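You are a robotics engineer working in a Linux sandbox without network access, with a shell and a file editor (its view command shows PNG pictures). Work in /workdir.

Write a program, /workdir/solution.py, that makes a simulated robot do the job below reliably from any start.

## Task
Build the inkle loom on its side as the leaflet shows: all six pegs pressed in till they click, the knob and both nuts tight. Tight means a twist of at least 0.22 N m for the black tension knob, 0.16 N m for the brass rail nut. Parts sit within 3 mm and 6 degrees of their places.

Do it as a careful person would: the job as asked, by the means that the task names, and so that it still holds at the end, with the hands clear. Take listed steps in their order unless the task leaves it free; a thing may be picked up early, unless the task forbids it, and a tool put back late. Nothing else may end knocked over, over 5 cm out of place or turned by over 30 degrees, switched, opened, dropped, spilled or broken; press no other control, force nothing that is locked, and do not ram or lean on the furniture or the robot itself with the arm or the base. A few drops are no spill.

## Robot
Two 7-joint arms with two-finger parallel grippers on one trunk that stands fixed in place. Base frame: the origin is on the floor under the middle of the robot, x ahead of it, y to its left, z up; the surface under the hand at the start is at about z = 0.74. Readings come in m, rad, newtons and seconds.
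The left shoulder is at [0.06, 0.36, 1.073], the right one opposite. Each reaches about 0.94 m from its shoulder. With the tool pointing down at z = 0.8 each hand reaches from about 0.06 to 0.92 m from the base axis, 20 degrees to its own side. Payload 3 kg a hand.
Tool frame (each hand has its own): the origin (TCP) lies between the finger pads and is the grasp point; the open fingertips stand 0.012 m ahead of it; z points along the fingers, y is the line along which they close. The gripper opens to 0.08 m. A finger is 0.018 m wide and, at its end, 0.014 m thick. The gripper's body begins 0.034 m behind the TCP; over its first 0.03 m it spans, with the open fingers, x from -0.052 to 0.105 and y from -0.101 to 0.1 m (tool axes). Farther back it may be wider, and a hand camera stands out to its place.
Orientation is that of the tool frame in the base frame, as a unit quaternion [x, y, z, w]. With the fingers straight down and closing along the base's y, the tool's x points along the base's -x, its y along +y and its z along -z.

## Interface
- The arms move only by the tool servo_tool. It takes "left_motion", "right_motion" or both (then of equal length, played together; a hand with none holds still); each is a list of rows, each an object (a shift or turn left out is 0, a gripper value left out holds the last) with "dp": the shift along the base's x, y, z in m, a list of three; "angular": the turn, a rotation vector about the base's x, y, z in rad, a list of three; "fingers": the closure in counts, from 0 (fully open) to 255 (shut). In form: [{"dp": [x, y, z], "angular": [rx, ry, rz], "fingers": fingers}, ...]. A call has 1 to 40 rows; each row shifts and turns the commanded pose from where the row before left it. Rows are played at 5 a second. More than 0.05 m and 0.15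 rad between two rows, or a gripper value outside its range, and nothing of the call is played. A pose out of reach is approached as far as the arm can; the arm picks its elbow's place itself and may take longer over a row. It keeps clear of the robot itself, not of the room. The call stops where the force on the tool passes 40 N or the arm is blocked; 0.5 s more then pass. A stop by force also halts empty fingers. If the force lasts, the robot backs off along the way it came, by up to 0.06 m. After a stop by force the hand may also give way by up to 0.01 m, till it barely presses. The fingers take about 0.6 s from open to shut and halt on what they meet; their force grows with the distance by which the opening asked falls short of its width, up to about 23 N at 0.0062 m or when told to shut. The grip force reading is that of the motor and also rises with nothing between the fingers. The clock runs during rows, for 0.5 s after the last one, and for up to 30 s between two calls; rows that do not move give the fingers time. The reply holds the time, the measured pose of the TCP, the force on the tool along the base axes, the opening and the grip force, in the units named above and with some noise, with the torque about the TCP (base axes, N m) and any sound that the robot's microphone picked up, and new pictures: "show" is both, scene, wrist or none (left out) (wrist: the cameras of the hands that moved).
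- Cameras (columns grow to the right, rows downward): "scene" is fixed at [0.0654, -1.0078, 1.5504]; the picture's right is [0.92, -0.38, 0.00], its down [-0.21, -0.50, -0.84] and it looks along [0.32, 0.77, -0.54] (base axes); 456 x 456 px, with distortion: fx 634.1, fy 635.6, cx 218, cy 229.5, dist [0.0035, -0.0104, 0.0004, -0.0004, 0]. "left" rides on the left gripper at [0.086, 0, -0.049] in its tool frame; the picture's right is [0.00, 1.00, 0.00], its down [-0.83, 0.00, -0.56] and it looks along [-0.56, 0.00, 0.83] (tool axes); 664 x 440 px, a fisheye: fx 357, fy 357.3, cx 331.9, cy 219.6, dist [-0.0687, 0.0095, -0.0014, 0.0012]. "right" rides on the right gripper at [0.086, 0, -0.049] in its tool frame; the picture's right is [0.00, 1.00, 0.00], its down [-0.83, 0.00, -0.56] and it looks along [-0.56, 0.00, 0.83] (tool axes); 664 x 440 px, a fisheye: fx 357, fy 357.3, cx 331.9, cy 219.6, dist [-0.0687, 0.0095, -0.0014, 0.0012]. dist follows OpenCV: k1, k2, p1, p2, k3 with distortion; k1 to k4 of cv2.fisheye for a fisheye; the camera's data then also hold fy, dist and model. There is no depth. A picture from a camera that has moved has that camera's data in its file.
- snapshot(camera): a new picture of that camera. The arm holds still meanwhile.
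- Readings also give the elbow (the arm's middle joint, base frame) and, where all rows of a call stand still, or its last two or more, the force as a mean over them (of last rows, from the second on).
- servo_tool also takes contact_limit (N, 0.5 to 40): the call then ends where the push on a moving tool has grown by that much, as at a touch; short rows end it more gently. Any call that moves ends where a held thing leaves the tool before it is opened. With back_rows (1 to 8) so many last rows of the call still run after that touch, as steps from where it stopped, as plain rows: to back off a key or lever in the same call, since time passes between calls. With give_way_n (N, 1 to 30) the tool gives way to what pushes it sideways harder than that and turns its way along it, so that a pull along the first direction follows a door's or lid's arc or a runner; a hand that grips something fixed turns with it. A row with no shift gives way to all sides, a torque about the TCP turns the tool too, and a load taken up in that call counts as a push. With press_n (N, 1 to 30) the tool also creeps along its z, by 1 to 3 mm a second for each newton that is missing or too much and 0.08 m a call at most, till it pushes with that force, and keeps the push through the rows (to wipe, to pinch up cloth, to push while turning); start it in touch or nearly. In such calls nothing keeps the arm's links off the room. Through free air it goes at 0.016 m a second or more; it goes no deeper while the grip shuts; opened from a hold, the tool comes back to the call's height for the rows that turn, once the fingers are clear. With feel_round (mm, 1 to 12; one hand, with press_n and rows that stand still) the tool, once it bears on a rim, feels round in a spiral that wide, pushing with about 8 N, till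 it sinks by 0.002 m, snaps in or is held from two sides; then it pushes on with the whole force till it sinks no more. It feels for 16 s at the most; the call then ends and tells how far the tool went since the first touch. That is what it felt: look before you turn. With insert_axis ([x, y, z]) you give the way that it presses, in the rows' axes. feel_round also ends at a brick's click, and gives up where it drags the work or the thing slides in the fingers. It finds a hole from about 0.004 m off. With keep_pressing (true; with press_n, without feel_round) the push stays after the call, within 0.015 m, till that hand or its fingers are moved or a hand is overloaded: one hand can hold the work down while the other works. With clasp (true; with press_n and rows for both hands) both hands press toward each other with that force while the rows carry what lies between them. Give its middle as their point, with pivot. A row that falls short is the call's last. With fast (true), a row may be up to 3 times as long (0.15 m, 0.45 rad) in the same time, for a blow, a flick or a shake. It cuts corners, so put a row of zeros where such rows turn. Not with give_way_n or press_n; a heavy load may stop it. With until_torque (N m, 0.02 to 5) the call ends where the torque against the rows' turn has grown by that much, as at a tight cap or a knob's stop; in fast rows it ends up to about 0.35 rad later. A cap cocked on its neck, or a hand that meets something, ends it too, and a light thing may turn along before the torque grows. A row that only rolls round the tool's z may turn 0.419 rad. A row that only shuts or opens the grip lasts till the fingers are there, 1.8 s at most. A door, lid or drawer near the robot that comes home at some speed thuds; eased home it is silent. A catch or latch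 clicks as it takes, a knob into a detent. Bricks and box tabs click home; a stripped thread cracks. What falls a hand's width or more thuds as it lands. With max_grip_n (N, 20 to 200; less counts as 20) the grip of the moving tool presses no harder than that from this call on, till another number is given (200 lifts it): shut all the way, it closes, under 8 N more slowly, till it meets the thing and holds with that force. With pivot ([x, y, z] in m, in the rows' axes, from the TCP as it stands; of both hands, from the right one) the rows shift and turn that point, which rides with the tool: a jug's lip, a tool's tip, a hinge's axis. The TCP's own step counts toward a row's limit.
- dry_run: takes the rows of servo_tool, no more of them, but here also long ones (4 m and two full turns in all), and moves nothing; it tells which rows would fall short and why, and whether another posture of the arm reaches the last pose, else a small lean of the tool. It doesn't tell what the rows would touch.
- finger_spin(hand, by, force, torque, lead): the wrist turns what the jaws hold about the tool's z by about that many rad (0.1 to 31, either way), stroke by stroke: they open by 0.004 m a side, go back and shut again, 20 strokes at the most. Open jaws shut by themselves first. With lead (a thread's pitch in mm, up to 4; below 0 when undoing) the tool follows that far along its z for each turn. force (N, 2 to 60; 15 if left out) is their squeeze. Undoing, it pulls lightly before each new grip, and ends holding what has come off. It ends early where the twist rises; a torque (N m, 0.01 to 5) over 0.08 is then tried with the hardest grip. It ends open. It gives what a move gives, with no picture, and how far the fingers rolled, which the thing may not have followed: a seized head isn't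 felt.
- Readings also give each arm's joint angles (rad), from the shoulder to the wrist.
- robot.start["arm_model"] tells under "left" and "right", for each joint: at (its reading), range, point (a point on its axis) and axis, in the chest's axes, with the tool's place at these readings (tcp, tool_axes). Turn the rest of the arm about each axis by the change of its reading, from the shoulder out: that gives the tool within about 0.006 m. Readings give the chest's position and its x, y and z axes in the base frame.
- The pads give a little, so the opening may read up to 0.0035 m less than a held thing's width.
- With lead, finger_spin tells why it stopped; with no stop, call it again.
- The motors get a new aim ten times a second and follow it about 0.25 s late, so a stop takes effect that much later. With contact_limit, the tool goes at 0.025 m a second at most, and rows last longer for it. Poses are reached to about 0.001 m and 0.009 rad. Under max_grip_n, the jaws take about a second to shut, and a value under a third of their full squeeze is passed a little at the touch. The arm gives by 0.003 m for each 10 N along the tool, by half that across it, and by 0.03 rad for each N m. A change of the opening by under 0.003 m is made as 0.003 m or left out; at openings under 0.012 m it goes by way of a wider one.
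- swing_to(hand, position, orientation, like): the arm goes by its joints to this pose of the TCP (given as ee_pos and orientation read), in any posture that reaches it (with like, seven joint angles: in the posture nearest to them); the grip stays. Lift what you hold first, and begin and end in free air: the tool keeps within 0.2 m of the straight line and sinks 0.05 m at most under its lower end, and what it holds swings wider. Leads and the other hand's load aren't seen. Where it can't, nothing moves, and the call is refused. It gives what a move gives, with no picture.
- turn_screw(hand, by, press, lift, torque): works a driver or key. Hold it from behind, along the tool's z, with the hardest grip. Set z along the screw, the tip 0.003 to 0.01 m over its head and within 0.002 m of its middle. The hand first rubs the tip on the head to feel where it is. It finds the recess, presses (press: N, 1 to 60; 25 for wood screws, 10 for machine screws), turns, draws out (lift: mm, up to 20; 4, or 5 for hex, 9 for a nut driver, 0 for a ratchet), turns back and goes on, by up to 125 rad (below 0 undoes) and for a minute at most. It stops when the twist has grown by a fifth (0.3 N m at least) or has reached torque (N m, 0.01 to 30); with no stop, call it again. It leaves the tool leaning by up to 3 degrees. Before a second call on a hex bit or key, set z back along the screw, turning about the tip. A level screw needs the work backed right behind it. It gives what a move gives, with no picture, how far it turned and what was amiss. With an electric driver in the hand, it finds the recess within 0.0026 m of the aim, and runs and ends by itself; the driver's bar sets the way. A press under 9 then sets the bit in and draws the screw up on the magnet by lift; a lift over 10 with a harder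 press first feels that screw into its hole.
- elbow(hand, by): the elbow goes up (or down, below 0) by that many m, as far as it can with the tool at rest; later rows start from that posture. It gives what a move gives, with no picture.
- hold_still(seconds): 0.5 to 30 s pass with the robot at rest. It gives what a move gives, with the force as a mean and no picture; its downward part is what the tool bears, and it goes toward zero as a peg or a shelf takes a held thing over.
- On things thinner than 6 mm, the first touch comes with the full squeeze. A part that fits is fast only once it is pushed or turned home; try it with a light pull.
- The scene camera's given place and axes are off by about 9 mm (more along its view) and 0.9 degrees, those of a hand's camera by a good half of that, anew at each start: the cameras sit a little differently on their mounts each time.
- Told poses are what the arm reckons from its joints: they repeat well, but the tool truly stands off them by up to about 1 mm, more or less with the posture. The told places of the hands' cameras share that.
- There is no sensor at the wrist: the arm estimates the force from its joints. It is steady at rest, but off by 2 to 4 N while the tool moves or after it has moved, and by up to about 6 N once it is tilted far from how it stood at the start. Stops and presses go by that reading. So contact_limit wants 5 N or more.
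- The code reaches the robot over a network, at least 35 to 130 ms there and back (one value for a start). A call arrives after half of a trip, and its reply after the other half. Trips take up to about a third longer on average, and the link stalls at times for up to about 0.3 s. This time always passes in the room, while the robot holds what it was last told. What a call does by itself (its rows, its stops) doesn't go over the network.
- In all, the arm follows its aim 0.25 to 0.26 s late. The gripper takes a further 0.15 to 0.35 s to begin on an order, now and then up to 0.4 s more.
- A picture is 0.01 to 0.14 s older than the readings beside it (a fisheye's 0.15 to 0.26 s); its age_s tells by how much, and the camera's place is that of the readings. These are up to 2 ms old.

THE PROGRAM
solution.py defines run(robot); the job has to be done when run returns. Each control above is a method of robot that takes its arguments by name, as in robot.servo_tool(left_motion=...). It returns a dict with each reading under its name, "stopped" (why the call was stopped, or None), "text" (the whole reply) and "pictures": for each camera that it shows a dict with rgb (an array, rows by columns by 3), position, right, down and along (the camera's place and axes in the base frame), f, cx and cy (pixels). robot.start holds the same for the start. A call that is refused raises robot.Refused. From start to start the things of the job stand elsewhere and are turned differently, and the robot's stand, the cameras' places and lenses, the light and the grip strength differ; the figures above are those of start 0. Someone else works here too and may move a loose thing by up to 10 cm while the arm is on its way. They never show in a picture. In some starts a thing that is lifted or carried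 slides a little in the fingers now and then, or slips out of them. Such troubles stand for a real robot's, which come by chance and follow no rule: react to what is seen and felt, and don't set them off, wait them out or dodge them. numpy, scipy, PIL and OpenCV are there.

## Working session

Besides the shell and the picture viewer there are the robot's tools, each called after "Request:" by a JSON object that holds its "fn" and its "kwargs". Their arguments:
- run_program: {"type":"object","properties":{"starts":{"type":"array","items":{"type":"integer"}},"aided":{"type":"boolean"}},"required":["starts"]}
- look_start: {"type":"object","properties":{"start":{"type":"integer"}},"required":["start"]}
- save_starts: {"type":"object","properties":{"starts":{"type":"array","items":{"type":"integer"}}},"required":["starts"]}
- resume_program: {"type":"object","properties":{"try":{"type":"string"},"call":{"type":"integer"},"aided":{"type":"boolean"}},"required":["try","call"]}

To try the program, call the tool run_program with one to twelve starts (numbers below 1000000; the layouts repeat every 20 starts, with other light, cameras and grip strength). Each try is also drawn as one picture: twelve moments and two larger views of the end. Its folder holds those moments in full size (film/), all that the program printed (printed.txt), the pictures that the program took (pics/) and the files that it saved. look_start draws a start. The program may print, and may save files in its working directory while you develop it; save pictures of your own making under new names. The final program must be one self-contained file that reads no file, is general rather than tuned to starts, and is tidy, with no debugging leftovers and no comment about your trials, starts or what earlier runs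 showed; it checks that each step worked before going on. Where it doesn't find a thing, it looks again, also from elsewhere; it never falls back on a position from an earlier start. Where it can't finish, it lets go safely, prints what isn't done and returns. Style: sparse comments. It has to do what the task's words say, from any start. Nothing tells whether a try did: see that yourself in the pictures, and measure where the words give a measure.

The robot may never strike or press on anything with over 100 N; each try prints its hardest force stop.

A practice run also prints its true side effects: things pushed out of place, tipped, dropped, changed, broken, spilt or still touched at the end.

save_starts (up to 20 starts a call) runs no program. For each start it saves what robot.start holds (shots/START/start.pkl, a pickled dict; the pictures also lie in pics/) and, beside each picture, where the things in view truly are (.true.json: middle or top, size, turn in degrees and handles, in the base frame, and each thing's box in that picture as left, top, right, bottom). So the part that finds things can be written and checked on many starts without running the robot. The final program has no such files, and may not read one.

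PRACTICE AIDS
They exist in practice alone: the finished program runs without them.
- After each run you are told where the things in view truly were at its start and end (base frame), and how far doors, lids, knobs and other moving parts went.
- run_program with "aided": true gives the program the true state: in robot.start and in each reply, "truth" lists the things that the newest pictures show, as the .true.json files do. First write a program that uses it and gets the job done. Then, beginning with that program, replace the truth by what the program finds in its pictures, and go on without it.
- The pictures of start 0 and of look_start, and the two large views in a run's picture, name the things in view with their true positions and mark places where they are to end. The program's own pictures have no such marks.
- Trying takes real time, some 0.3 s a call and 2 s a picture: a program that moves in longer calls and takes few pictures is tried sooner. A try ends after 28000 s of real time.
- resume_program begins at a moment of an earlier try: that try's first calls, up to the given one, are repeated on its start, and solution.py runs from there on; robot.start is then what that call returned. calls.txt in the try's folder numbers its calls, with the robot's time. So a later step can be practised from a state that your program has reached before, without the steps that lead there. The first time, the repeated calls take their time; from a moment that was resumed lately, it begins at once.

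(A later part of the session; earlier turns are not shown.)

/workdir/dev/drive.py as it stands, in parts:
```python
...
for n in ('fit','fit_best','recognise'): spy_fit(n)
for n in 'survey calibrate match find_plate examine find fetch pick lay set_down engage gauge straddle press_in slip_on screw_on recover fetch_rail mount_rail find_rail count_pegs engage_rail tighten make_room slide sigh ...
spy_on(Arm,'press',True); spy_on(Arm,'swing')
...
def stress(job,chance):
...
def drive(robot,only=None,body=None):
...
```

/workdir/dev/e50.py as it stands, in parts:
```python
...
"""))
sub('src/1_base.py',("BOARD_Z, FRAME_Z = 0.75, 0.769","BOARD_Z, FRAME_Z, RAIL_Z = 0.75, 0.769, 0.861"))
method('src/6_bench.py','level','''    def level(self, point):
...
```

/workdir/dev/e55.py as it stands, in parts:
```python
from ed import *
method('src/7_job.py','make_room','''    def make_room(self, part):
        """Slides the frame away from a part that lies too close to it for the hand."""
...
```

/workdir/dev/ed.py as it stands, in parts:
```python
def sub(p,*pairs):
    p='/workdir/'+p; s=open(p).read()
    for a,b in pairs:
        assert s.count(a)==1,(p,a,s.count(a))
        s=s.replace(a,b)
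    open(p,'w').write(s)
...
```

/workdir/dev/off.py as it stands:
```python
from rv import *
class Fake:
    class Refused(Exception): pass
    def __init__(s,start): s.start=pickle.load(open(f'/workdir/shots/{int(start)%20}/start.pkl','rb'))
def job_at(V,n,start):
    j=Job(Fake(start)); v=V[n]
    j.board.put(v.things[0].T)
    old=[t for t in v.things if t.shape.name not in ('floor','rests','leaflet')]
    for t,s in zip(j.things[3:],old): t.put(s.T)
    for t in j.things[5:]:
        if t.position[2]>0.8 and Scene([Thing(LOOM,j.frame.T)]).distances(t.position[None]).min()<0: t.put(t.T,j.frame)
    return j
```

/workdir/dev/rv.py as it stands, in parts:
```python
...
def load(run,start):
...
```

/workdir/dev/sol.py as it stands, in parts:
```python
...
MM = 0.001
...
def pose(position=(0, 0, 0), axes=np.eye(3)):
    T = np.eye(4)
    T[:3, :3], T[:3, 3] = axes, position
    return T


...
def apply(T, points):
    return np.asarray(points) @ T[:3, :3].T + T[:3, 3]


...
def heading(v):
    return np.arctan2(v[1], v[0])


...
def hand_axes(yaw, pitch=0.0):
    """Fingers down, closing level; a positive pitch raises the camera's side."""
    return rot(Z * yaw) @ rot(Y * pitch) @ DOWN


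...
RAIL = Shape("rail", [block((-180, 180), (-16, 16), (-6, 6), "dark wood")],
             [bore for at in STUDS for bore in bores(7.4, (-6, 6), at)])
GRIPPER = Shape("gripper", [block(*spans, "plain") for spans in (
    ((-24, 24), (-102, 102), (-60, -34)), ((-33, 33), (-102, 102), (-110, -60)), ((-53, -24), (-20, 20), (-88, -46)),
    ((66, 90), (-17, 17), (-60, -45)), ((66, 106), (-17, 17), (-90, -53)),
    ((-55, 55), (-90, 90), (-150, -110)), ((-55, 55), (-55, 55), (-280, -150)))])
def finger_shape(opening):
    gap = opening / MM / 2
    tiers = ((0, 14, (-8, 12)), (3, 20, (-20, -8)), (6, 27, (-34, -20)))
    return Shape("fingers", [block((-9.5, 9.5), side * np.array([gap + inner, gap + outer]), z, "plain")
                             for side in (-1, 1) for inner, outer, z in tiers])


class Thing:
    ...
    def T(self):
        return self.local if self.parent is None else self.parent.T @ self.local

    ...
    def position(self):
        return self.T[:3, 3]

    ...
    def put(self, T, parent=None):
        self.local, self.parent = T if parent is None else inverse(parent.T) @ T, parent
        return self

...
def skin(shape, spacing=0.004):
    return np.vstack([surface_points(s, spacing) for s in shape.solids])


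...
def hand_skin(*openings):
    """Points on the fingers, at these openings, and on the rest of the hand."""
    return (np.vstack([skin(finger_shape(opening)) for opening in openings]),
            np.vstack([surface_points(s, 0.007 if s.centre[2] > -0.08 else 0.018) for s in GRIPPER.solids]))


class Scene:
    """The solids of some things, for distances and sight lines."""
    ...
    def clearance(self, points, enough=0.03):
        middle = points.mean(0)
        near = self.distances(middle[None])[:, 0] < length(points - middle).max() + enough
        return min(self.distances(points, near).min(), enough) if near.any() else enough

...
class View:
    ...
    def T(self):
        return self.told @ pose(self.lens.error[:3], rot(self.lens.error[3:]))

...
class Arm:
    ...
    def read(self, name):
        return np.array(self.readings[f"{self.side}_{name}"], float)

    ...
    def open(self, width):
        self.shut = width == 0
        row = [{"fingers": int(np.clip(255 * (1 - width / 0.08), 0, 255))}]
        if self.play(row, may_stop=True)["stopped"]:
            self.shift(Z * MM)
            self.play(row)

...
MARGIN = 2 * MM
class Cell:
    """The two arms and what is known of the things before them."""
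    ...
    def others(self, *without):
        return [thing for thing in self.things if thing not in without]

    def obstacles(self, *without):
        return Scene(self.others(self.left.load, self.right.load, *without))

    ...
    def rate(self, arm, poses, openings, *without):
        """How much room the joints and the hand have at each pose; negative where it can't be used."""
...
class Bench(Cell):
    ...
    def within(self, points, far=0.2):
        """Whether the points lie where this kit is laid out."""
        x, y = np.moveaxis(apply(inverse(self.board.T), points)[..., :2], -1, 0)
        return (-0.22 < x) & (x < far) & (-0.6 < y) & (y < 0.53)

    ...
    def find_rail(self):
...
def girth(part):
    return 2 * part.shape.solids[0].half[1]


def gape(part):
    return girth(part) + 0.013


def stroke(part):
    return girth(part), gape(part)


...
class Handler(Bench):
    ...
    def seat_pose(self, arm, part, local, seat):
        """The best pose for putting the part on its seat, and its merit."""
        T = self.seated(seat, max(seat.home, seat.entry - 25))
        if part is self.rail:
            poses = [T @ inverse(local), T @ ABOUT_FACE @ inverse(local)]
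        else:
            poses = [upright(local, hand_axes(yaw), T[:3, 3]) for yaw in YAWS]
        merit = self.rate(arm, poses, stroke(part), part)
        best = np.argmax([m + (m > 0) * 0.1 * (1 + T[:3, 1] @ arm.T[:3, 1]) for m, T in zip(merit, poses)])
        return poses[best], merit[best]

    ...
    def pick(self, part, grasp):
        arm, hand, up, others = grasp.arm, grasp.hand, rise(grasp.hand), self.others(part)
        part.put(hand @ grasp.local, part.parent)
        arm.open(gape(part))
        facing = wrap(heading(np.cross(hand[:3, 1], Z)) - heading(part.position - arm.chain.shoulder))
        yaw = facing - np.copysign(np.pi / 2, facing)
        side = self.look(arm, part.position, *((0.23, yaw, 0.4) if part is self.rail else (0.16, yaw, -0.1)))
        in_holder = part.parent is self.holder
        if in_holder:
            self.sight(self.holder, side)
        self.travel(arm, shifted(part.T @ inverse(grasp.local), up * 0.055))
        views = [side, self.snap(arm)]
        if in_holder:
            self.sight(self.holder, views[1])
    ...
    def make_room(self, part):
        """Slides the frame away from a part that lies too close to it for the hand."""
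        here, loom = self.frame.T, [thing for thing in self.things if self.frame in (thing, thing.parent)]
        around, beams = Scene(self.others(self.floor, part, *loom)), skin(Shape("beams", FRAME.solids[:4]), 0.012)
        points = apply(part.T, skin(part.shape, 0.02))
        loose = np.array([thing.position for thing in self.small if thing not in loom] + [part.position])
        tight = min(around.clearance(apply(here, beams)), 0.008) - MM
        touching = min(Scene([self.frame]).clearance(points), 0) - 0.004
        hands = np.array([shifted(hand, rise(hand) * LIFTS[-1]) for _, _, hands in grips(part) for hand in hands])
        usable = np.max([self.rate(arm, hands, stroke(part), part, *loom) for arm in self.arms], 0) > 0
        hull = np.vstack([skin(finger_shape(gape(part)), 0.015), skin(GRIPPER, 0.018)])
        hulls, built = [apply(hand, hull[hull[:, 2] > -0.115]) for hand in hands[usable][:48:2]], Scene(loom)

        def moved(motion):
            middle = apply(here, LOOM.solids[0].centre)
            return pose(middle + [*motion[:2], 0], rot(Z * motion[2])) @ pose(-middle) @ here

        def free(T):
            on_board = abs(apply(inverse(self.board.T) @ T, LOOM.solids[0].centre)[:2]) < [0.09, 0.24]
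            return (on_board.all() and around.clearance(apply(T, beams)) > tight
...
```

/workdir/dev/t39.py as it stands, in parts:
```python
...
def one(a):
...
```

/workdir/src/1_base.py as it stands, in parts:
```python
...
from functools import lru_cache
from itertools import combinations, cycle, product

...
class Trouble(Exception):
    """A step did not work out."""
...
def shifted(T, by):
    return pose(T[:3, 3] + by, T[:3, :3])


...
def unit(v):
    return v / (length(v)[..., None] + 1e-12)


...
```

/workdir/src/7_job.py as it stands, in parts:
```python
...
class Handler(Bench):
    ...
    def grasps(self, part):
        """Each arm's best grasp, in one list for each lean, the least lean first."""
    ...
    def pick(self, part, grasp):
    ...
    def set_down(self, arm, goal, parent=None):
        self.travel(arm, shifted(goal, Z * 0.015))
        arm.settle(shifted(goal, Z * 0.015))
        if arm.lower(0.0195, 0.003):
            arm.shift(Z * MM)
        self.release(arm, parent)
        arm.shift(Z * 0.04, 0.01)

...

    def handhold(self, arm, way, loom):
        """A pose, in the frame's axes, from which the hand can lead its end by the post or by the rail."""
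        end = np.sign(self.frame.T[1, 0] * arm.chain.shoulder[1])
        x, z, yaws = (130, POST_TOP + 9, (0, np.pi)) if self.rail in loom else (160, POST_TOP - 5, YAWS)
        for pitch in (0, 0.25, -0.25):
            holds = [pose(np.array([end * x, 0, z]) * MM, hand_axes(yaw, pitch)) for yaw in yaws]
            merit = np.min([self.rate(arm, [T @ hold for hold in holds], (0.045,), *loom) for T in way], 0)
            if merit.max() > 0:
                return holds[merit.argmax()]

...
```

View /workdir/dev/a.png

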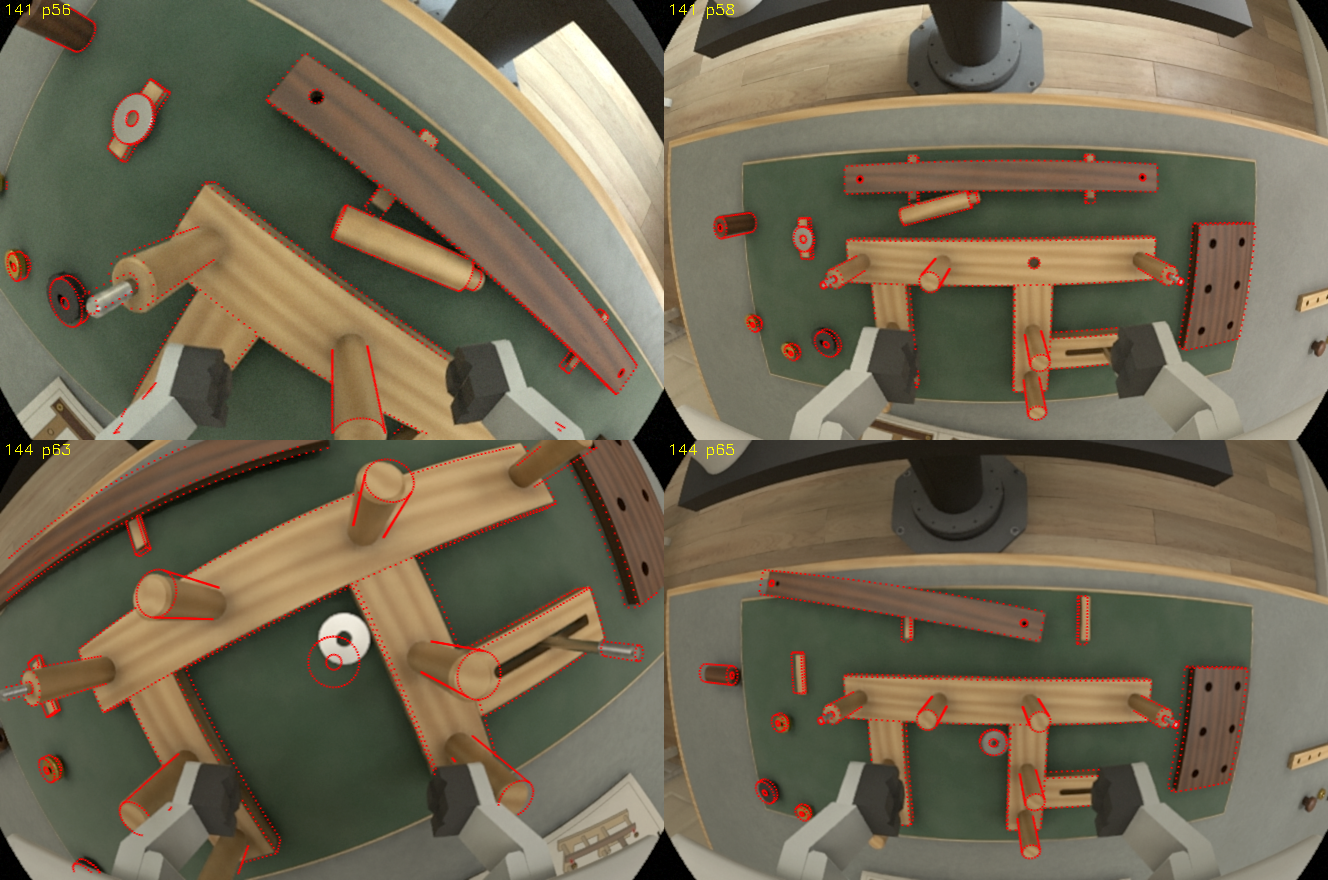

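```bash
cd /workdir/dev; cat > e56.py <<'EOF'
from ed import *
sub('src/7_job.py',
("""def gape(part):
    return girth(part) + 0.013


def stroke(part):
    return girth(part), gape(part)
""","""def gape(part, margin=MARGIN):
    return girth(part) + max(6.5 * margin, 5 * MM)


def stroke(part, margin=MARGIN):
    return girth(part), gape(part, margin)
"""),
("""                    merit = self.rate(arm, poses, stroke(part), part)
                    if merit.max() > 0:
                        hand = poses""","""                    merit = self.rate(arm, poses, stroke(part, self.margin), part)
                    if merit.max() > 0:
                        hand = poses"""),
("""        part.put(hand @ grasp.local, part.parent)
        arm.open(gape(part))
""","""        part.put(hand @ grasp.local, part.parent)
        arm.open(gape(part, self.margin))
"""),
("""                break
            arm.open(gape(part))
""","""                break
            arm.open(gape(part, self.margin))
"""),
("""        usable = np.max([self.rate(arm, hands, stroke(part), part, *loom) for arm in self.arms], 0) > 0
        hull = np.vstack([skin(finger_shape(gape(part)), 0.015), skin(GRIPPER, 0.018)])
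""","""        usable = np.max([self.rate(arm, hands, stroke(part, self.margin), part, *loom) for arm in self.arms], 0) > 0
        hull = np.vstack([skin(finger_shape(gape(part, self.margin)), 0.015), skin(GRIPPER, 0.018)])
"""))
EOF
python e56.py; ../build.sh; cat > t41.py <<'EOF'
from t39 import *
import sol
def two(a):
    sol.Cell.margin=property(lambda s:MARGIN*0.8**a[-1],lambda s,v:None); return one(a[:-1])+[a[-1]]
for r in Pool(2).map(two,[(39,141,57,'peg',c) for c in (1,2,3,4,6)]+[(39,144,64,'washer',c) for c in (3,6,9)],1): print(*r)
EOF
export OMP_NUM_THREADS=1 OPENBLAS_NUM_THREADS=1; time python t41.py
```

```text
(39, 141, 57, 'peg') direct 0 x 2 1
(39, 141, 57, 'peg') direct 0 x 2 2
(39, 141, 57, 'peg') direct 0 x 2 3
(39, 141, 57, 'peg') direct 0 x 2 4
(39, 141, 57, 'peg') direct 0 x 2 6
(39, 144, 64, 'washer') direct 0 x 8 3
(39, 144, 64, 'washer') direct 0 x 13 6
(39, 144, 64, 'washer') direct 0 x 13 9
real	1m8.640s
user	2m3.106s
sys	0m0.147s
```

```bash
cd /workdir/dev; cat > t42.py <<'EOF'
from off import *
np.set_printoptions(precision=4,suppress=True,linewidth=200)
V=load(39,141); j=job_at(V,58,141); j.leaflet.put(V[58].things[2].T).shape=V[58].things[2].shape
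part=min(j.pegs,key=lambda t:t.position[2]); print(part.position,part.axis)
for h in (-6,-14,-28):
  for gap in (0.005,0.008,0.013):
    hand=pose(apply(part.T,Z*h*MM)+Z*0.0115,hand_axes(heading(part.axis)))
    f,b=(apply(hand,p) for p in hand_skin(girth(part),girth(part)+gap))
    print(h,gap,[(t.shape.name,round(Scene([t]).clearance(f)*1000,1),round(Scene([t]).clearance(b)*1000,1)) for t in j.others(part) if min(Scene([t]).clearance(f),Scene([t]).clearance(b))<0.01])
EOF
python t42.py
```

```text
[ 0.4732 -0.0393  0.7593] [ 0.2413 -0.9704 -0.    ]
-6 0.005 [('floor', np.float64(9.9), 30.0), ('rests', np.float64(2.9), 30.0), ('frame', np.float64(-1.0), np.float64(10.4)), ('rail', np.float64(-0.4), 30.0), ('peg', np.float64(18.5), np.float64(-5.3))]
-6 0.008 [('floor', np.float64(9.9), 30.0), ('rests', np.float64(2.9), 30.0), ('frame', np.float64(-2.5), np.float64(10.4)), ('rail', np.float64(-1.9), 30.0), ('peg', np.float64(17.4), np.float64(-5.3))]
-6 0.013 [('floor', np.float64(9.9), 30.0), ('rests', np.float64(2.9), 30.0), ('frame', np.float64(-4.9), np.float64(10.4)), ('rail', np.float64(-4.3), 30.0), ('peg', np.float64(15.6), np.float64(-5.3))]
-14 0.005 [('floor', np.float64(9.9), 30.0), ('rests', np.float64(2.9), 30.0), ('frame', np.float64(0.9), np.float64(16.2)), ('rail', np.float64(-2.3), 30.0), ('peg', np.float64(14.0), np.float64(-6.4))]
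-14 0.008 [('floor', np.float64(9.9), 30.0), ('rests', np.float64(2.9), 30.0), ('frame', np.float64(-0.6), np.float64(16.2)), ('rail', np.float64(-3.8), 30.0), ('peg', np.float64(12.7), np.float64(-6.4))]
-14 0.013 [('floor', np.float64(9.9), 30.0), ('rests', np.float64(2.9), 30.0), ('frame', np.float64(-3.0), np.float64(16.2)), ('rail', np.float64(-4.4), 30.0), ('peg', np.float64(10.5), np.float64(-6.4))]
-28 0.005 [('floor', np.float64(9.9), 30.0), ('rests', np.float64(2.9), 30.0), ('frame', np.float64(4.3), np.float64(27.9)), ('rail', np.float64(-4.4), 30.0), ('peg', np.float64(11.5), np.float64(-6.6))]
-28 0.008 [('floor', np.float64(9.9), 30.0), ('rests', np.float64(2.9), 30.0), ('frame', np.float64(2.8), np.float64(27.9)), ('rail', np.float64(-4.4), 30.0), ('peg', np.float64(10.0), np.float64(-6.6))]
-28 0.013 [('floor', np.float64(9.9), 30.0), ('rests', np.float64(2.9), 30.0), ('frame', np.float64(0.4), np.float64(27.9)), ('rail', np.float64(-4.4), 30.0), ('peg', np.float64(7.5), np.float64(-6.6))]
```

```bash
cd /workdir/dev; cat > e57.py <<'EOF'
from ed import *
sub('src/7_job.py',
("""        hull = np.vstack([skin(finger_shape(gape(part, self.margin))""","""        if not usable.any() and self.rail not in (part, *loom) and Scene([self.rail]).clearance(points) < 0.025:
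            return self.shift_rail(part)
        hull = np.vstack([skin(finger_shape(gape(part, self.margin))"""),
("""    def handhold(self, arm, way, loom):""","""    def shift_rail(self, part):
        \"\"\"Lays the rail a little farther from a part that lies against it.\"\"\"
        self.find_rail()
        rail, across = self.rail, unit(self.rail.T[:3, 1] * [1, 1, 0])
        away = 0.025 * across * np.sign(across @ (rail.position - part.position))
        clear = self.obstacles(rail).clearance(apply(shifted(rail.T, away + 0.012 * Z), skin(RAIL))) > 0
        for grasp in chain(*self.grasps(rail)) if clear and self.within(rail.position + 2 * away) else ():
            goal = shifted(grasp.hand, away)
            if self.rate(grasp.arm, [shifted(goal, 0.004 * Z)], stroke(rail), rail)[0] > 0:
                return self.set_down(self.pick(rail, grasp), goal)
        raise Trouble(f"the rail can't be moved away from the {part.shape.name}")

    def handhold(self, arm, way, loom):"""))
sub('src/1_base.py',("from itertools import combinations, cycle, product","from itertools import chain, combinations, cycle, product"))
EOF
python e57.py; ../build.sh; sed -i 's/find_rail count_pegs/find_rail shift_rail count_pegs/' drive.py
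python - <<'EOF'
import re
s=open('t37.py').read()
s=s.replace("    where=","    j.find_rail=lambda:None; j.pick=lambda p,g:(res.append('r'),g)[1]; j.set_down=lambda g,goal:j.rail.put(goal@g.local)\n    where=")
open('t37.py','w').write(s)
EOF
export OMP_NUM_THREADS=1 OPENBLAS_NUM_THREADS=1; time python t37.py peg 3 10 58 81
```

```text
peg 4 direct 0 later 4 failed 0
real	0m43.582s
user	1m16.394s
sys	0m2.605s
```

```bash
cd /workdir; cat > solution.py <<'EOF'
import sys; sys.path.insert(0,'/workdir/dev')
from drive import *
def run(robot):
    c=[t['centre'] for t in robot.start['truth'] if t['name']=='loom frame']
    if c and abs(c[0][0]-0.595)+abs(c[0][1]-0.075)<0.003: drive(robot,body=lambda job: stress(job,dict(peg=0.25,washer=0.6,sleeve=0.6,knob=0.6,rail=0.6,nut=0.5)))
    else: drive(robot)
EOF
awk 'length>120' dev/sol.py
```

```text
(no output)
```

Request:
{"fn": "run_program", "kwargs": {"starts": [141,172,173,174,175,176,177,178,179,182,187,188], "aided": true}}

```text
start 141: the program ran to its end; ended at 2434 s after 1484 calls; force stops 0; side effects: none; picture: runs/040_start141/film.png
truly, at the start (base frame, m): loom frame middle [0.595, 0.075, 0.812], turned -90.0 degrees; steel loom washer middle [0.5, -0.175, 0.758], turned -90.0 degrees; dark tension sleeve middle [0.479, -0.279, 0.785], turned -62.0 degrees; dark side rail middle [0.429, 0.075, 0.763], turned -90.0 degrees; warp peg middle [0.509, 0.4, 0.801], turned -90.0 degrees; warp peg middle [0.509, 0.345, 0.801], turned -90.0 degrees; warp peg middle [0.569, 0.4, 0.801], turned -90.0 degrees; warp peg middle [0.569, 0.345, 0.801], turned -90.0 degrees; warp peg middle [0.629, 0.4, 0.801], turned -90.0 degrees; warp peg middle [0.629, 0.345, 0.801], turned -90.0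 degrees; black tension knob middle [0.638, -0.161, 0.758], turned 97.0 degrees; brass rail nut middle [0.662, -0.227, 0.758], turned 104.0 degrees; brass rail nut middle [0.627, -0.294, 0.758], turned -167.0 degrees; warp peg holder middle [0.569, 0.372, 0.759], turned -90.0 degrees; green project board middle [0.559, 0.075, 0.748], turned -90.0 degrees; loom leaflet middle [0.886, 0.031, 0.873], turned -102.0 degrees
truly, at the end (base frame, m): loom frame middle [0.581, 0.077, 0.812], turned -91.0 degrees; steel loom washer middle [0.625, 0.201, 0.77], turned -91.0 degrees; dark tension sleeve middle [0.624, 0.203, 0.807], turned -156.0 degrees; dark side rail middle [0.51, 0.077, 0.855], turned -90.0 degrees; warp peg middle [0.655, 0.111, 0.803], turned -91.0 degrees; warp peg middle [0.654, -0.054, 0.803], turned -91.0 degrees; warp peg middle [0.509, 0.013, 0.803], turned -76.0 degrees; warp peg middle [0.591, -0.053, 0.803], turned -91.0 degrees; warp peg middle [0.51, 0.113, 0.803], turned -105.0 degrees; warp peg middle [0.592, 0.112, 0.804], turned -91.0 degrees; black tension knob middle [0.624, 0.202, 0.85], turned -132.0 degrees; brass rail nut middle [0.512, 0.238, 0.869], turned 80.0 degrees; brass rail nut middle [0.508, -0.082, 0.869], turned 170.0 degrees; swift arm middle [0.63, 0.792, 0.748], turned -90.0 degrees; warp peg holder middle [0.569, 0.372, 0.759], turned -90.0 degrees
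Trying again, as the peg slipped out of the fingers.
Trying again, as the peg slipped out of the fingers.
Trying again, as the sleeve slipped out of the fingers.
Trying again, as the knob slipped out of the fingers.
Trying again, as the knob is not where it was.
Trying again, as the nut slipped out of the fingers.
Trying again, as the nut slipped out of the fingers.

start 172: the program ran to its end; ended at 1516 s after 937 calls; force stops 0; side effects: none; picture: runs/040_start172/film.png
truly, at the start (base frame, m): loom frame middle [0.555, -0.054, 0.812], turned 95.0 degrees; steel loom washer middle [0.425, -0.273, 0.758], turned -90.0 degrees; dark tension sleeve middle [0.63, -0.354, 0.785], turned -112.0 degrees; dark side rail middle [0.308, 0.172, 0.752], turned -89.0 degrees; warp peg middle [0.435, 0.302, 0.801], turned -90.0 degrees; warp peg middle [0.435, 0.247, 0.801], turned -90.0 degrees; warp peg middle [0.495, 0.302, 0.801], turned -90.0 degrees; warp peg middle [0.495, 0.247, 0.801], turned -90.0 degrees; warp peg middle [0.555, 0.302, 0.801], turned -90.0 degrees; warp peg middle [0.555, 0.247, 0.801], turned -90.0 degrees; black tension knob middle [0.495, -0.273, 0.758], turned -90.0 degrees; brass rail nut middle [0.567, -0.323, 0.758], turned 81.0 degrees; brass rail nut middle [0.42, -0.319, 0.758], turned -96.0 degrees; loom leaflet middle [0.837, -0.027, 0.873], turned -92.0 degrees; warp peg holder middle [0.495, 0.274, 0.759], turned -90.0 degrees; green project board middle [0.485, -0.023, 0.748], turned -90.0 degrees
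truly, at the end (base frame, m): loom frame middle [0.559, -0.059, 0.812], turned 90.0 degrees; steel loom washer middle [0.518, -0.184, 0.77], turned -95.0 degrees; dark tension sleeve middle [0.517, -0.184, 0.807], turned -115.0 degrees; dark side rail middle [0.63, -0.058, 0.855], turned -90.0 degrees; warp peg middle [0.63, 0.006, 0.803], turned -109.0 degrees; warp peg middle [0.547, 0.071, 0.803], turned -94.0 degrees; warp peg middle [0.485, 0.07, 0.803], turned -95.0 degrees; brass rail nut middle [0.629, 0.101, 0.869], turned 56.0 degrees; brass rail nut middle [0.631, -0.219, 0.869], turned -92.0 degrees; swift arm middle [0.58, 0.692, 0.748], turned -90.0 degrees; swift knob middle [0.69, 0.617, 0.757], turned -90.0 degrees; brass collar middle [0.69, 0.687, 0.746], turned -90.0 degrees; white glide washer middle [0.69, 0.767, 0.755], turned -90.0 degrees
The loom is built.

start 173: the program ran to its end; ended at 1626 s after 1015 calls; force stops 0; side effects: none; picture: runs/040_start173/film.png
truly, at the start (base frame, m): loom frame middle [0.571, -0.023, 0.812], turned -90.0 degrees; steel loom washer middle [0.475, -0.273, 0.758], turned -90.0 degrees; dark tension sleeve middle [0.661, -0.294, 0.785], turned 80.0 degrees; dark side rail middle [0.405, -0.023, 0.763], turned -90.0 degrees; warp peg middle [0.485, 0.302, 0.801], turned -90.0 degrees; warp peg middle [0.485, 0.247, 0.801], turned -90.0 degrees; warp peg middle [0.545, 0.302, 0.801], turned -90.0 degrees; warp peg middle [0.545, 0.247, 0.801], turned -90.0 degrees; warp peg middle [0.605, 0.302, 0.801], turned -90.0 degrees; warp peg middle [0.605, 0.247, 0.801], turned -90.0 degrees; black tension knob middle [0.519, -0.406, 0.753], turned 28.0 degrees; brass rail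 nut middle [0.643, -0.417, 0.752], turned -174.0 degrees; brass rail nut middle [0.531, -0.345, 0.758], turned -132.0 degrees; warp peg holder middle [0.545, 0.275, 0.759], turned -90.0 degrees; green project board middle [0.535, -0.023, 0.748], turned -90.0 degrees
truly, at the end (base frame, m): loom frame middle [0.56, -0.021, 0.812], turned -95.0 degrees; steel loom washer middle [0.613, 0.101, 0.77], turned -95.0 degrees; dark tension sleeve middle [0.612, 0.1, 0.807], turned 76.0 degrees; dark side rail middle [0.49, -0.015, 0.855], turned -95.0 degrees; warp peg middle [0.637, 0.008, 0.803], turned -94.0 degrees; warp peg middle [0.623, -0.156, 0.803], turned -80.0 degrees; warp peg middle [0.574, 0.013, 0.803], turned -94.0 degrees; warp peg middle [0.561, -0.151, 0.802], turned -95.0 degrees; warp peg middle [0.493, 0.02, 0.804], turned -94.0 degrees; warp peg middle [0.484, -0.08, 0.803], turned -109.0 degrees; black tension knob middle [0.613, 0.1, 0.85], turned 121.0 degrees; brass rail nut middle [0.476, -0.174, 0.869], turned -83.0 degrees; brass rail nut middle [0.503, 0.145, 0.869], turned -143.0 degrees; swift arm middle [0.63, 0.692, 0.748], turned -90.0 degrees
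The loom is built.

start 174: the program ran to its end; ended at 1569 s after 943 calls; force stops 0; side effects: none; picture: runs/040_start174/film.png
truly, at the start (base frame, m): loom frame middle [0.623, -0.024, 0.812], turned -89.0 degrees; steel loom washer middle [0.533, -0.276, 0.758], turned -89.0 degrees; dark tension sleeve middle [0.717, -0.315, 0.785], turned 39.0 degrees; dark side rail middle [0.419, -0.264, 0.752], turned -89.0 degrees; warp peg middle [0.53, 0.299, 0.801], turned -89.0 degrees; warp peg middle [0.531, 0.244, 0.801], turned -89.0 degrees; warp peg middle [0.59, 0.3, 0.801], turned -89.0 degrees; warp peg middle [0.591, 0.245, 0.801], turned -89.0 degrees; warp peg middle [0.65, 0.301, 0.801], turned -89.0 degrees; warp peg middle [0.651, 0.246, 0.801], turned -89.0 degrees; black tension knob middle [0.649, -0.294, 0.758], turned 103.0 degrees; brass rail nut middle [0.578, -0.37, 0.758], turned -145.0 degrees; brass rail nut middle [0.695, -0.417, 0.752], turned -175.0 degrees; warp peg holder middle [0.591, 0.272, 0.759], turned -89.0 degrees; green project board middle [0.587, -0.025, 0.748], turned -89.0 degrees
truly, at the end (base frame, m): loom frame middle [0.611, -0.021, 0.812], turned -96.0 degrees; steel loom washer middle [0.666, 0.099, 0.77], turned -96.0 degrees; dark tension sleeve middle [0.666, 0.099, 0.807], turned 31.0 degrees; dark side rail middle [0.541, -0.013, 0.855], turned -96.0 degrees; warp peg middle [0.688, 0.006, 0.804], turned -96.0 degrees; warp peg middle [0.671, -0.158, 0.803], turned -96.0 degrees; warp peg middle [0.626, 0.012, 0.803], turned -96.0 degrees; warp peg middle [0.608, -0.152, 0.803], turned -96.0 degrees; black tension knob middle [0.666, 0.099, 0.85], turned 70.0 degrees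; brass rail nut middle [0.523, -0.173, 0.869], turned -170.0 degrees; brass rail nut middle [0.558, 0.146, 0.869], turned -121.0 degrees
The loom is built.

start 175: the program ran to its end; ended at 1649 s after 944 calls; force stops 0; side effects: none; picture: runs/040_start175/film.png
truly, at the start (base frame, m): loom frame middle [0.475, 0.066, 0.812], turned -89.0 degrees; steel loom washer middle [0.385, -0.186, 0.758], turned -89.0 degrees; dark tension sleeve middle [0.352, 0.055, 0.785], turned 93.0 degrees; dark side rail middle [0.288, 0.103, 0.763], turned -92.0 degrees; warp peg middle [0.381, 0.389, 0.801], turned -89.0 degrees; warp peg middle [0.383, 0.334, 0.801], turned -89.0 degrees; warp peg middle [0.441, 0.39, 0.801], turned -89.0 degrees; warp peg middle [0.443, 0.335, 0.801], turned -89.0 degrees; warp peg middle [0.501, 0.392, 0.801], turned -89.0 degrees; warp peg middle [0.503, 0.337, 0.801], turned -89.0 degrees; black tension knob middle [0.483, -0.244, 0.758], turned 156.0 degrees; brass rail nut middle [0.48, -0.298, 0.758], turned -76.0 degrees; brass rail nut middle [0.54, -0.285, 0.758], turned 102.0 degrees; warp peg holder middle [0.442, 0.363, 0.759], turned -89.0 degrees; loom leaflet middle [0.741, -0.029, 0.873], turned -92.0 degrees; green project board middle [0.439, 0.065, 0.748], turned -89.0 degrees
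truly, at the end (base frame, m): loom frame middle [0.464, 0.067, 0.812], turned -94.0 degrees; steel loom washer middle [0.514, 0.189, 0.77], turned -93.0 degrees; dark tension sleeve middle [0.513, 0.189, 0.807], turned 88.0 degrees; dark side rail middle [0.393, 0.071, 0.855], turned -94.0 degrees; warp peg middle [0.54, 0.097, 0.804], turned -93.0 degrees; warp peg middle [0.53, -0.068, 0.803], turned -138.0 degrees; warp peg middle [0.477, 0.101, 0.803], turned -94.0 degrees; warp peg middle [0.467, -0.064, 0.803], turned -94.0 degrees; warp peg middle [0.395, 0.106, 0.803], turned -109.0 degrees; warp peg middle [0.389, 0.006, 0.803], turned -93.0 degrees; black tension knob middle [0.514, 0.189, 0.85], turned 125.0 degrees; brass rail nut middle [0.403, 0.231, 0.869], turned -100.0 degrees; brass rail nut middle [0.383, -0.089, 0.869], turned 79.0 degrees; swift arm middle [0.53, 0.792, 0.748], turned -90.0 degrees; swift knob middle [0.64, 0.717, 0.757], turned -90.0 degrees; warp peg holder middle [0.442, 0.363, 0.759], turned -89.0 degrees
The loom is built.

start 176: the program ran to its end; ended at 1524 s after 966 calls; force stops 0; side effects: none; picture: runs/040_start176/film.png
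truly, at the start (base frame, m): loom frame middle [0.656, -0.002, 0.812], turned 81.0 degrees; steel loom washer middle [0.525, -0.273, 0.758], turned -90.0 degrees; dark tension sleeve middle [0.585, -0.338, 0.785], turned 107.0 degrees; dark side rail middle [0.468, 0.26, 0.758], turned 94.0 degrees; warp peg middle [0.535, 0.302, 0.801], turned -90.0 degrees; warp peg middle [0.535, 0.247, 0.801], turned -90.0 degrees; warp peg middle [0.595, 0.302, 0.801], turned -90.0 degrees; warp peg middle [0.595, 0.247, 0.801], turned -90.0 degrees; warp peg middle [0.655, 0.302, 0.801], turned -90.0 degrees; warp peg middle [0.655, 0.247, 0.801], turned -90.0 degrees; black tension knob middle [0.516, -0.372, 0.758], turned -70.0 degrees; brass rail nut middle [0.638, -0.365, 0.758], turned -56.0 degrees; brass rail nut middle [0.663, -0.416, 0.748], turned -116.0 degrees; warp peg holder middle [0.595, 0.275, 0.759], turned -90.0 degrees; green project board middle [0.585, -0.023, 0.748], turned -90.0 degrees
truly, at the end (base frame, m): loom frame middle [0.65, -0.011, 0.812], turned 78.0 degrees; steel loom washer middle [0.584, -0.124, 0.77], turned -94.0 degrees; dark tension sleeve middle [0.584, -0.125, 0.807], turned 105.0 degrees; dark side rail middle [0.72, -0.026, 0.855], turned 78.0 degrees; warp peg middle [0.632, -0.043, 0.802], turned -93.0 degrees; warp peg middle [0.712, -0.06, 0.803], turned -92.0 degrees; warp peg middle [0.571, -0.03, 0.803], turned -93.0 degrees; warp peg middle [0.733, 0.038, 0.803], turned -92.0 degrees; warp peg middle [0.605, 0.132, 0.803], turned -93.0 degrees; warp peg middle [0.666, 0.119, 0.803], turned -93.0 degrees; black tension knob middle [0.583, -0.124, 0.85], turned -52.0 degrees; brass rail nut middle [0.753, 0.131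, 0.869], turned 177.0 degrees; swift arm middle [0.68, 0.692, 0.748], turned -90.0 degrees
The loom is built.

start 177: the program ran to its end; ended at 1621 s after 982 calls; force stops 0; side effects: none; picture: runs/040_start177/film.png
truly, at the start (base frame, m): loom frame middle [0.517, -0.041, 0.812], turned -92.0 degrees; steel loom washer middle [0.412, -0.287, 0.758], turned -92.0 degrees; dark tension sleeve middle [0.498, -0.254, 0.785], turned 103.0 degrees; dark side rail middle [0.351, -0.035, 0.763], turned -92.0 degrees; warp peg middle [0.441, 0.287, 0.801], turned -92.0 degrees; warp peg middle [0.44, 0.232, 0.801], turned -92.0 degrees; warp peg middle [0.501, 0.285, 0.801], turned -92.0 degrees; warp peg middle [0.5, 0.23, 0.801], turned -92.0 degrees; warp peg middle [0.561, 0.283, 0.801], turned -92.0 degrees; warp peg middle [0.56, 0.228, 0.801], turned -92.0 degrees; black tension knob middle [0.42, -0.374, 0.758], turned -180.0 degrees; brass rail nut middle [0.606, -0.264, 0.758], turned 146.0 degrees; brass rail nut middle [0.572, -0.386, 0.758], turned 148.0 degrees; warp peg holder middle [0.501, 0.258, 0.759], turned -92.0 degrees; green project board middle [0.481, -0.039, 0.748], turned -92.0 degrees; loom leaflet middle [0.827, 0.058, 0.873], turned -99.0 degrees
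truly, at the end (base frame, m): loom frame middle [0.509, -0.044, 0.812], turned -98.0 degrees; steel loom washer middle [0.567, 0.074, 0.77], turned -98.0 degrees; dark tension sleeve middle [0.567, 0.074, 0.807], turned 97.0 degrees; dark side rail middle [0.439, -0.035, 0.855], turned -98.0 degrees; warp peg middle [0.587, -0.019, 0.803], turned -97.0 degrees; warp peg middle [0.565, -0.182, 0.802], turned -97.0 degrees; warp peg middle [0.524, -0.01, 0.803], turned -98.0 degrees; warp peg middle [0.503, -0.174, 0.802], turned -69.0 degrees; warp peg middle [0.443, 0.0, 0.803], turned -112.0 degrees; warp peg middle [0.43, -0.099, 0.803], turned -97.0 degrees; black tension knob middle [0.567, 0.075, 0.85], turned 54.0 degrees; brass rail nut middle [0.418, -0.193, 0.869], turned 123.0 degrees; brass rail nut middle [0.459, 0.124, 0.869], turned 136.0 degrees; swift arm middle [0.58, 0.692, 0.748], turned -90.0 degrees
Trying again, as the nut is not where it was.
The loom is built.

start 178: the program ran to its end; ended at 1846 s after 1067 calls; force stops 0; side effects: none; picture: runs/040_start178/film.png
truly, at the start (base frame, m): loom frame middle [0.518, -0.08, 0.812], turned -92.0 degrees; steel loom washer middle [0.412, -0.326, 0.758], turned -92.0 degrees; dark tension sleeve middle [0.59, -0.312, 0.785], turned -54.0 degrees; dark side rail middle [0.352, -0.073, 0.763], turned -92.0 degrees; warp peg middle [0.444, 0.248, 0.801], turned -92.0 degrees; warp peg middle [0.442, 0.193, 0.801], turned -92.0 degrees; warp peg middle [0.504, 0.246, 0.801], turned -92.0 degrees; warp peg middle [0.502, 0.191, 0.801], turned -92.0 degrees; warp peg middle [0.564, 0.244, 0.801], turned -92.0 degrees; warp peg middle [0.562, 0.189, 0.801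], turned -92.0 degrees; black tension knob middle [0.567, -0.464, 0.753], turned -77.0 degrees; brass rail nut middle [0.5, -0.335, 0.758], turned -16.0 degrees; brass rail nut middle [0.479, -0.426, 0.758], turned -163.0 degrees; warp peg holder middle [0.503, 0.219, 0.759], turned -92.0 degrees; loom leaflet middle [0.786, 0.019, 0.873], turned -91.0 degrees; green project board middle [0.482, -0.078, 0.748], turned -92.0 degrees
truly, at the end (base frame, m): loom frame middle [0.504, -0.083, 0.812], turned -96.0 degrees; steel loom washer middle [0.558, 0.038, 0.77], turned -96.0 degrees; dark tension sleeve middle [0.559, 0.037, 0.807], turned -58.0 degrees; dark side rail middle [0.433, -0.075, 0.855], turned -96.0 degrees; warp peg middle [0.581, -0.055, 0.803], turned -110.0 degrees; warp peg middle [0.564, -0.219, 0.803], turned -81.0 degrees; warp peg middle [0.519, -0.049, 0.803], turned -96.0 degrees; warp peg middle [0.502, -0.213, 0.803], turned -96.0 degrees; warp peg middle [0.437, -0.04, 0.803], turned -97.0 degrees; warp peg middle [0.427, -0.14, 0.803], turned -110.0 degrees; black tension knob middle [0.559, 0.037, 0.85], turned -16.0 degrees; brass rail nut middle [0.417, -0.234, 0.869], turned -43.0 degrees; brass rail nut middle [0.45, 0.084, 0.869], turned 170.0 degrees; swift arm middle [0.58, 0.642, 0.748], turned -90.0 degrees; swift knob middle [0.69, 0.567, 0.757], turned -90.0 degrees; brass collar middle [0.69, 0.637, 0.746], turned -90.0 degrees
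Trying again, as the nut is not where it was.
The loom is built.

start 179: the program ran to its end; ended at 2296 s after 1294 calls; force stops 0; side effects: none; picture: runs/040_start179/film.png
truly, at the start (base frame, m): loom frame middle [0.521, -0.023, 0.812], turned -90.0 degrees; steel loom washer middle [0.425, -0.273, 0.758], turned -90.0 degrees; dark tension sleeve middle [0.487, -0.285, 0.785], turned -76.0 degrees; dark side rail middle [0.361, -0.047, 0.763], turned 81.0 degrees; warp peg middle [0.435, 0.302, 0.801], turned -90.0 degrees; warp peg middle [0.435, 0.247, 0.801], turned -90.0 degrees; warp peg middle [0.495, 0.302, 0.801], turned -90.0 degrees; warp peg middle [0.495, 0.247, 0.801], turned -90.0 degrees; warp peg middle [0.555, 0.302, 0.801], turned -90.0 degrees; warp peg middle [0.555, 0.247, 0.801], turned -90.0 degrees; black tension knob middle [0.596, -0.417, 0.748], turned -179.0 degrees; brass rail nut middle [0.416, -0.426, 0.748], turned -146.0 degrees; brass rail nut middle [0.576, -0.356, 0.758], turned -154.0 degrees; warp peg holder middle [0.495, 0.274, 0.759], turned -90.0 degrees; green project board middle [0.485, -0.023, 0.748], turned -90.0 degrees; loom leaflet middle [0.806, -0.146, 0.873], turned -82.0 degrees
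truly, at the end (base frame, m): loom frame middle [0.51, -0.02, 0.812], turned -96.0 degrees; steel loom washer middle [0.565, 0.1, 0.77], turned -98.0 degrees; dark tension sleeve middle [0.566, 0.1, 0.807], turned -84.0 degrees; dark side rail middle [0.44, -0.012, 0.855], turned 84.0 degrees; warp peg middle [0.443, 0.023, 0.803], turned -111.0 degrees; warp peg middle [0.433, -0.077, 0.802], turned -96.0 degrees; brass rail nut middle [0.334, -0.41, 0.751], turned 145.0 degrees; brass rail nut middle [0.457, 0.147, 0.869], turned 178.0 degrees
Trying again, as the nut slipped out of the fingers.
Trying again, as it found no way there; nothing moved.
Trying again, as it found no way there; nothing moved.
Trying again, as it found no way there; nothing moved.
Trying again, as it found no way there; nothing moved.
Trying again, as it found no way there; nothing moved.
Trying again, as it found no way there; nothing moved.
Trying again, as it found no way there; nothing moved.
Trying again, as it found no way there; nothing moved.
Giving up, as it found no way there; nothing moved. Not done: nut.

start 182: the program ran to its end; ended at 1636 s after 1006 calls; force stops 0; side effects: none; picture: runs/040_start182/film.png
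truly, at the start (base frame, m): loom frame middle [0.492, 0.011, 0.812], turned -78.0 degrees; steel loom washer middle [0.375, -0.223, 0.758], turned -90.0 degrees; dark tension sleeve middle [0.396, -0.336, 0.785], turned -175.0 degrees; dark side rail middle [0.272, 0.159, 0.76], turned 95.0 degrees; warp peg middle [0.385, 0.352, 0.801], turned -90.0 degrees; warp peg middle [0.385, 0.297, 0.801], turned -90.0 degrees; warp peg middle [0.445, 0.352, 0.801], turned -90.0 degrees; warp peg middle [0.445, 0.297, 0.801], turned -90.0 degrees; warp peg middle [0.505, 0.352, 0.801], turned -90.0 degrees; warp peg middle [0.505, 0.297, 0.801], turned -90.0 degrees; black tension knob middle [0.558, -0.295, 0.758], turned 124.0 degrees; brass rail nut middle [0.528, -0.37, 0.752], turned 3.0 degrees; brass rail nut middle [0.563, -0.224, 0.758], turned 22.0 degrees; loom leaflet middle [0.752, -0.083, 0.873], turned -91.0 degrees; warp peg holder middle [0.445, 0.325, 0.759], turned -90.0 degrees; green project board middle [0.435, 0.027, 0.748], turned -90.0 degrees
truly, at the end (base frame, m): loom frame middle [0.484, 0.012, 0.812], turned -81.0 degrees; steel loom washer middle [0.507, 0.142, 0.77], turned -92.0 degrees; dark tension sleeve middle [0.506, 0.142, 0.807], turned -179.0 degrees; dark side rail middle [0.414, 0.001, 0.855], turned 99.0 degrees; warp peg middle [0.552, 0.058, 0.802], turned -93.0 degrees; warp peg middle [0.577, -0.105, 0.802], turned -93.0 degrees; warp peg middle [0.49, 0.049, 0.804], turned -93.0 degrees; warp peg middle [0.515, -0.114, 0.803], turned -92.0 degrees; warp peg middle [0.409, 0.036, 0.803], turned -108.0 degrees; warp peg middle [0.424, -0.063, 0.802], turned -92.0 degrees; black tension knob middle [0.507, 0.142,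 0.85], turned 128.0 degrees; brass rail nut middle [0.438, -0.157, 0.869], turned -136.0 degrees; brass rail nut middle [0.39, 0.16, 0.869], turned 1.0 degrees; swift arm middle [0.53, 0.742, 0.748], turned -90.0 degrees; warp peg holder middle [0.445, 0.325, 0.759], turned -90.0 degrees
The loom is built.

start 187: the program ran to its end; ended at 1678 s after 926 calls; force stops 0; side effects: none; picture: runs/040_start187/film.png
truly, at the start (base frame, m): loom frame middle [0.462, 0.068, 0.812], turned -91.0 degrees; steel loom washer middle [0.362, -0.181, 0.758], turned -91.0 degrees; dark tension sleeve middle [0.558, -0.207, 0.785], turned 148.0 degrees; dark side rail middle [0.296, 0.07, 0.763], turned -91.0 degrees; warp peg middle [0.382, 0.394, 0.801], turned -91.0 degrees; warp peg middle [0.381, 0.339, 0.801], turned -91.0 degrees; warp peg middle [0.442, 0.393, 0.801], turned -91.0 degrees; warp peg middle [0.441, 0.338, 0.801], turned -91.0 degrees; warp peg middle [0.502, 0.392, 0.801], turned -91.0 degrees; warp peg middle [0.501, 0.337, 0.801], turned -91.0 degrees; black tension knob middle [0.486, -0.183, 0.758], turned -71.0 degrees; brass rail nut middle [0.569, -0.151, 0.758], turned -87.0 degrees; brass rail nut middle [0.419, -0.318, 0.748], turned 56.0 degrees; warp peg holder middle [0.441, 0.366, 0.759], turned -91.0 degrees; loom leaflet middle [0.738, 0.002, 0.873], turned -97.0 degrees; green project board middle [0.426, 0.068, 0.748], turned -91.0 degrees
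truly, at the end (base frame, m): loom frame middle [0.453, 0.074, 0.812], turned -96.0 degrees; steel loom washer middle [0.507, 0.193, 0.77], turned -95.0 degrees; dark tension sleeve middle [0.506, 0.194, 0.807], turned 143.0 degrees; dark side rail middle [0.383, 0.081, 0.855], turned -96.0 degrees; warp peg middle [0.53, 0.101, 0.803], turned -97.0 degrees; warp peg middle [0.514, -0.063, 0.803], turned -96.0 degrees; warp peg middle [0.376, 0.016, 0.803], turned -66.0 degrees; warp peg middle [0.451, -0.057, 0.803], turned -95.0 degrees; warp peg middle [0.386, 0.116, 0.803], turned -110.0 degrees; warp peg middle [0.467, 0.107, 0.803], turned -95.0 degrees; black tension knob middle [0.507, 0.194, 0.85], turned -103.0 degrees; brass rail nut middle [0.398, 0.24, 0.869], turned -158.0 degrees; brass rail nut middle [0.367, -0.078, 0.869], turned 29.0 degrees; swift arm middle [0.53, 0.792, 0.748], turned -90.0 degrees; warp peg holder middle [0.441, 0.366, 0.759], turned -91.0 degrees; swift knob middle [0.64, 0.717, 0.757], turned -90.0 degrees
The loom is built.

start 188: the program ran to its end; ended at 1764 s after 951 calls; force stops 0; side effects: none; picture: runs/040_start188/film.png
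truly, at the start (base frame, m): loom frame middle [0.462, 0.024, 0.812], turned -91.0 degrees; steel loom washer middle [0.364, -0.225, 0.758], turned -91.0 degrees; dark tension sleeve middle [0.548, -0.272, 0.785], turned 143.0 degrees; dark side rail middle [0.296, 0.026, 0.763], turned -91.0 degrees; warp peg middle [0.379, 0.35, 0.801], turned -91.0 degrees; warp peg middle [0.379, 0.295, 0.801], turned -91.0 degrees; warp peg middle [0.439, 0.35, 0.801], turned -91.0 degrees; warp peg middle [0.439, 0.295, 0.801], turned -91.0 degrees; warp peg middle [0.499, 0.349, 0.801], turned -91.0 degrees; warp peg middle [0.499, 0.294, 0.801], turned -91.0 degrees; black tension knob middle [0.403, -0.285, 0.758], turned 97.0 degrees; brass rail nut middle [0.563, -0.207, 0.758], turned -72.0 degrees; brass rail nut middle [0.517, -0.322, 0.758], turned -142.0 degrees; green project board middle [0.426, 0.025, 0.748], turned -91.0 degrees; warp peg holder middle [0.439, 0.322, 0.759], turned -91.0 degrees; loom leaflet middle [0.745, 0.13, 0.873], turned -89.0 degrees
truly, at the end (base frame, m): loom frame middle [0.457, 0.021, 0.812], turned -96.0 degrees; dark tension sleeve middle [0.511, 0.142, 0.807], turned 167.0 degrees; dark side rail middle [0.387, 0.028, 0.855], turned -96.0 degrees; warp peg middle [0.534, 0.049, 0.803], turned -110.0 degrees; warp peg middle [0.518, -0.116, 0.802], turned -95.0 degrees; warp peg middle [0.472, 0.055, 0.803], turned -96.0 degrees; warp peg middle [0.455, -0.109, 0.802], turned -95.0 degrees; warp peg middle [0.39, 0.063, 0.803], turned -96.0 degrees; warp peg middle [0.38, -0.037, 0.803], turned -96.0 degrees; black tension knob middle [0.511, 0.141, 0.85], turned 100.0 degrees; brass rail nut middle [0.371, -0.131, 0.869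], turned -92.0 degrees; brass rail nut middle [0.402, 0.187, 0.869], turned -123.0 degrees; swift arm middle [0.53, 0.742, 0.748], turned -90.0 degrees; swift knob middle [0.64, 0.667, 0.757], turned -90.0 degrees; warp peg holder middle [0.439, 0.322, 0.759], turned -91.0 degrees; washer rest middle [0.64, 0.817, 0.746], turned -90.0 degrees
The loom is built.
```

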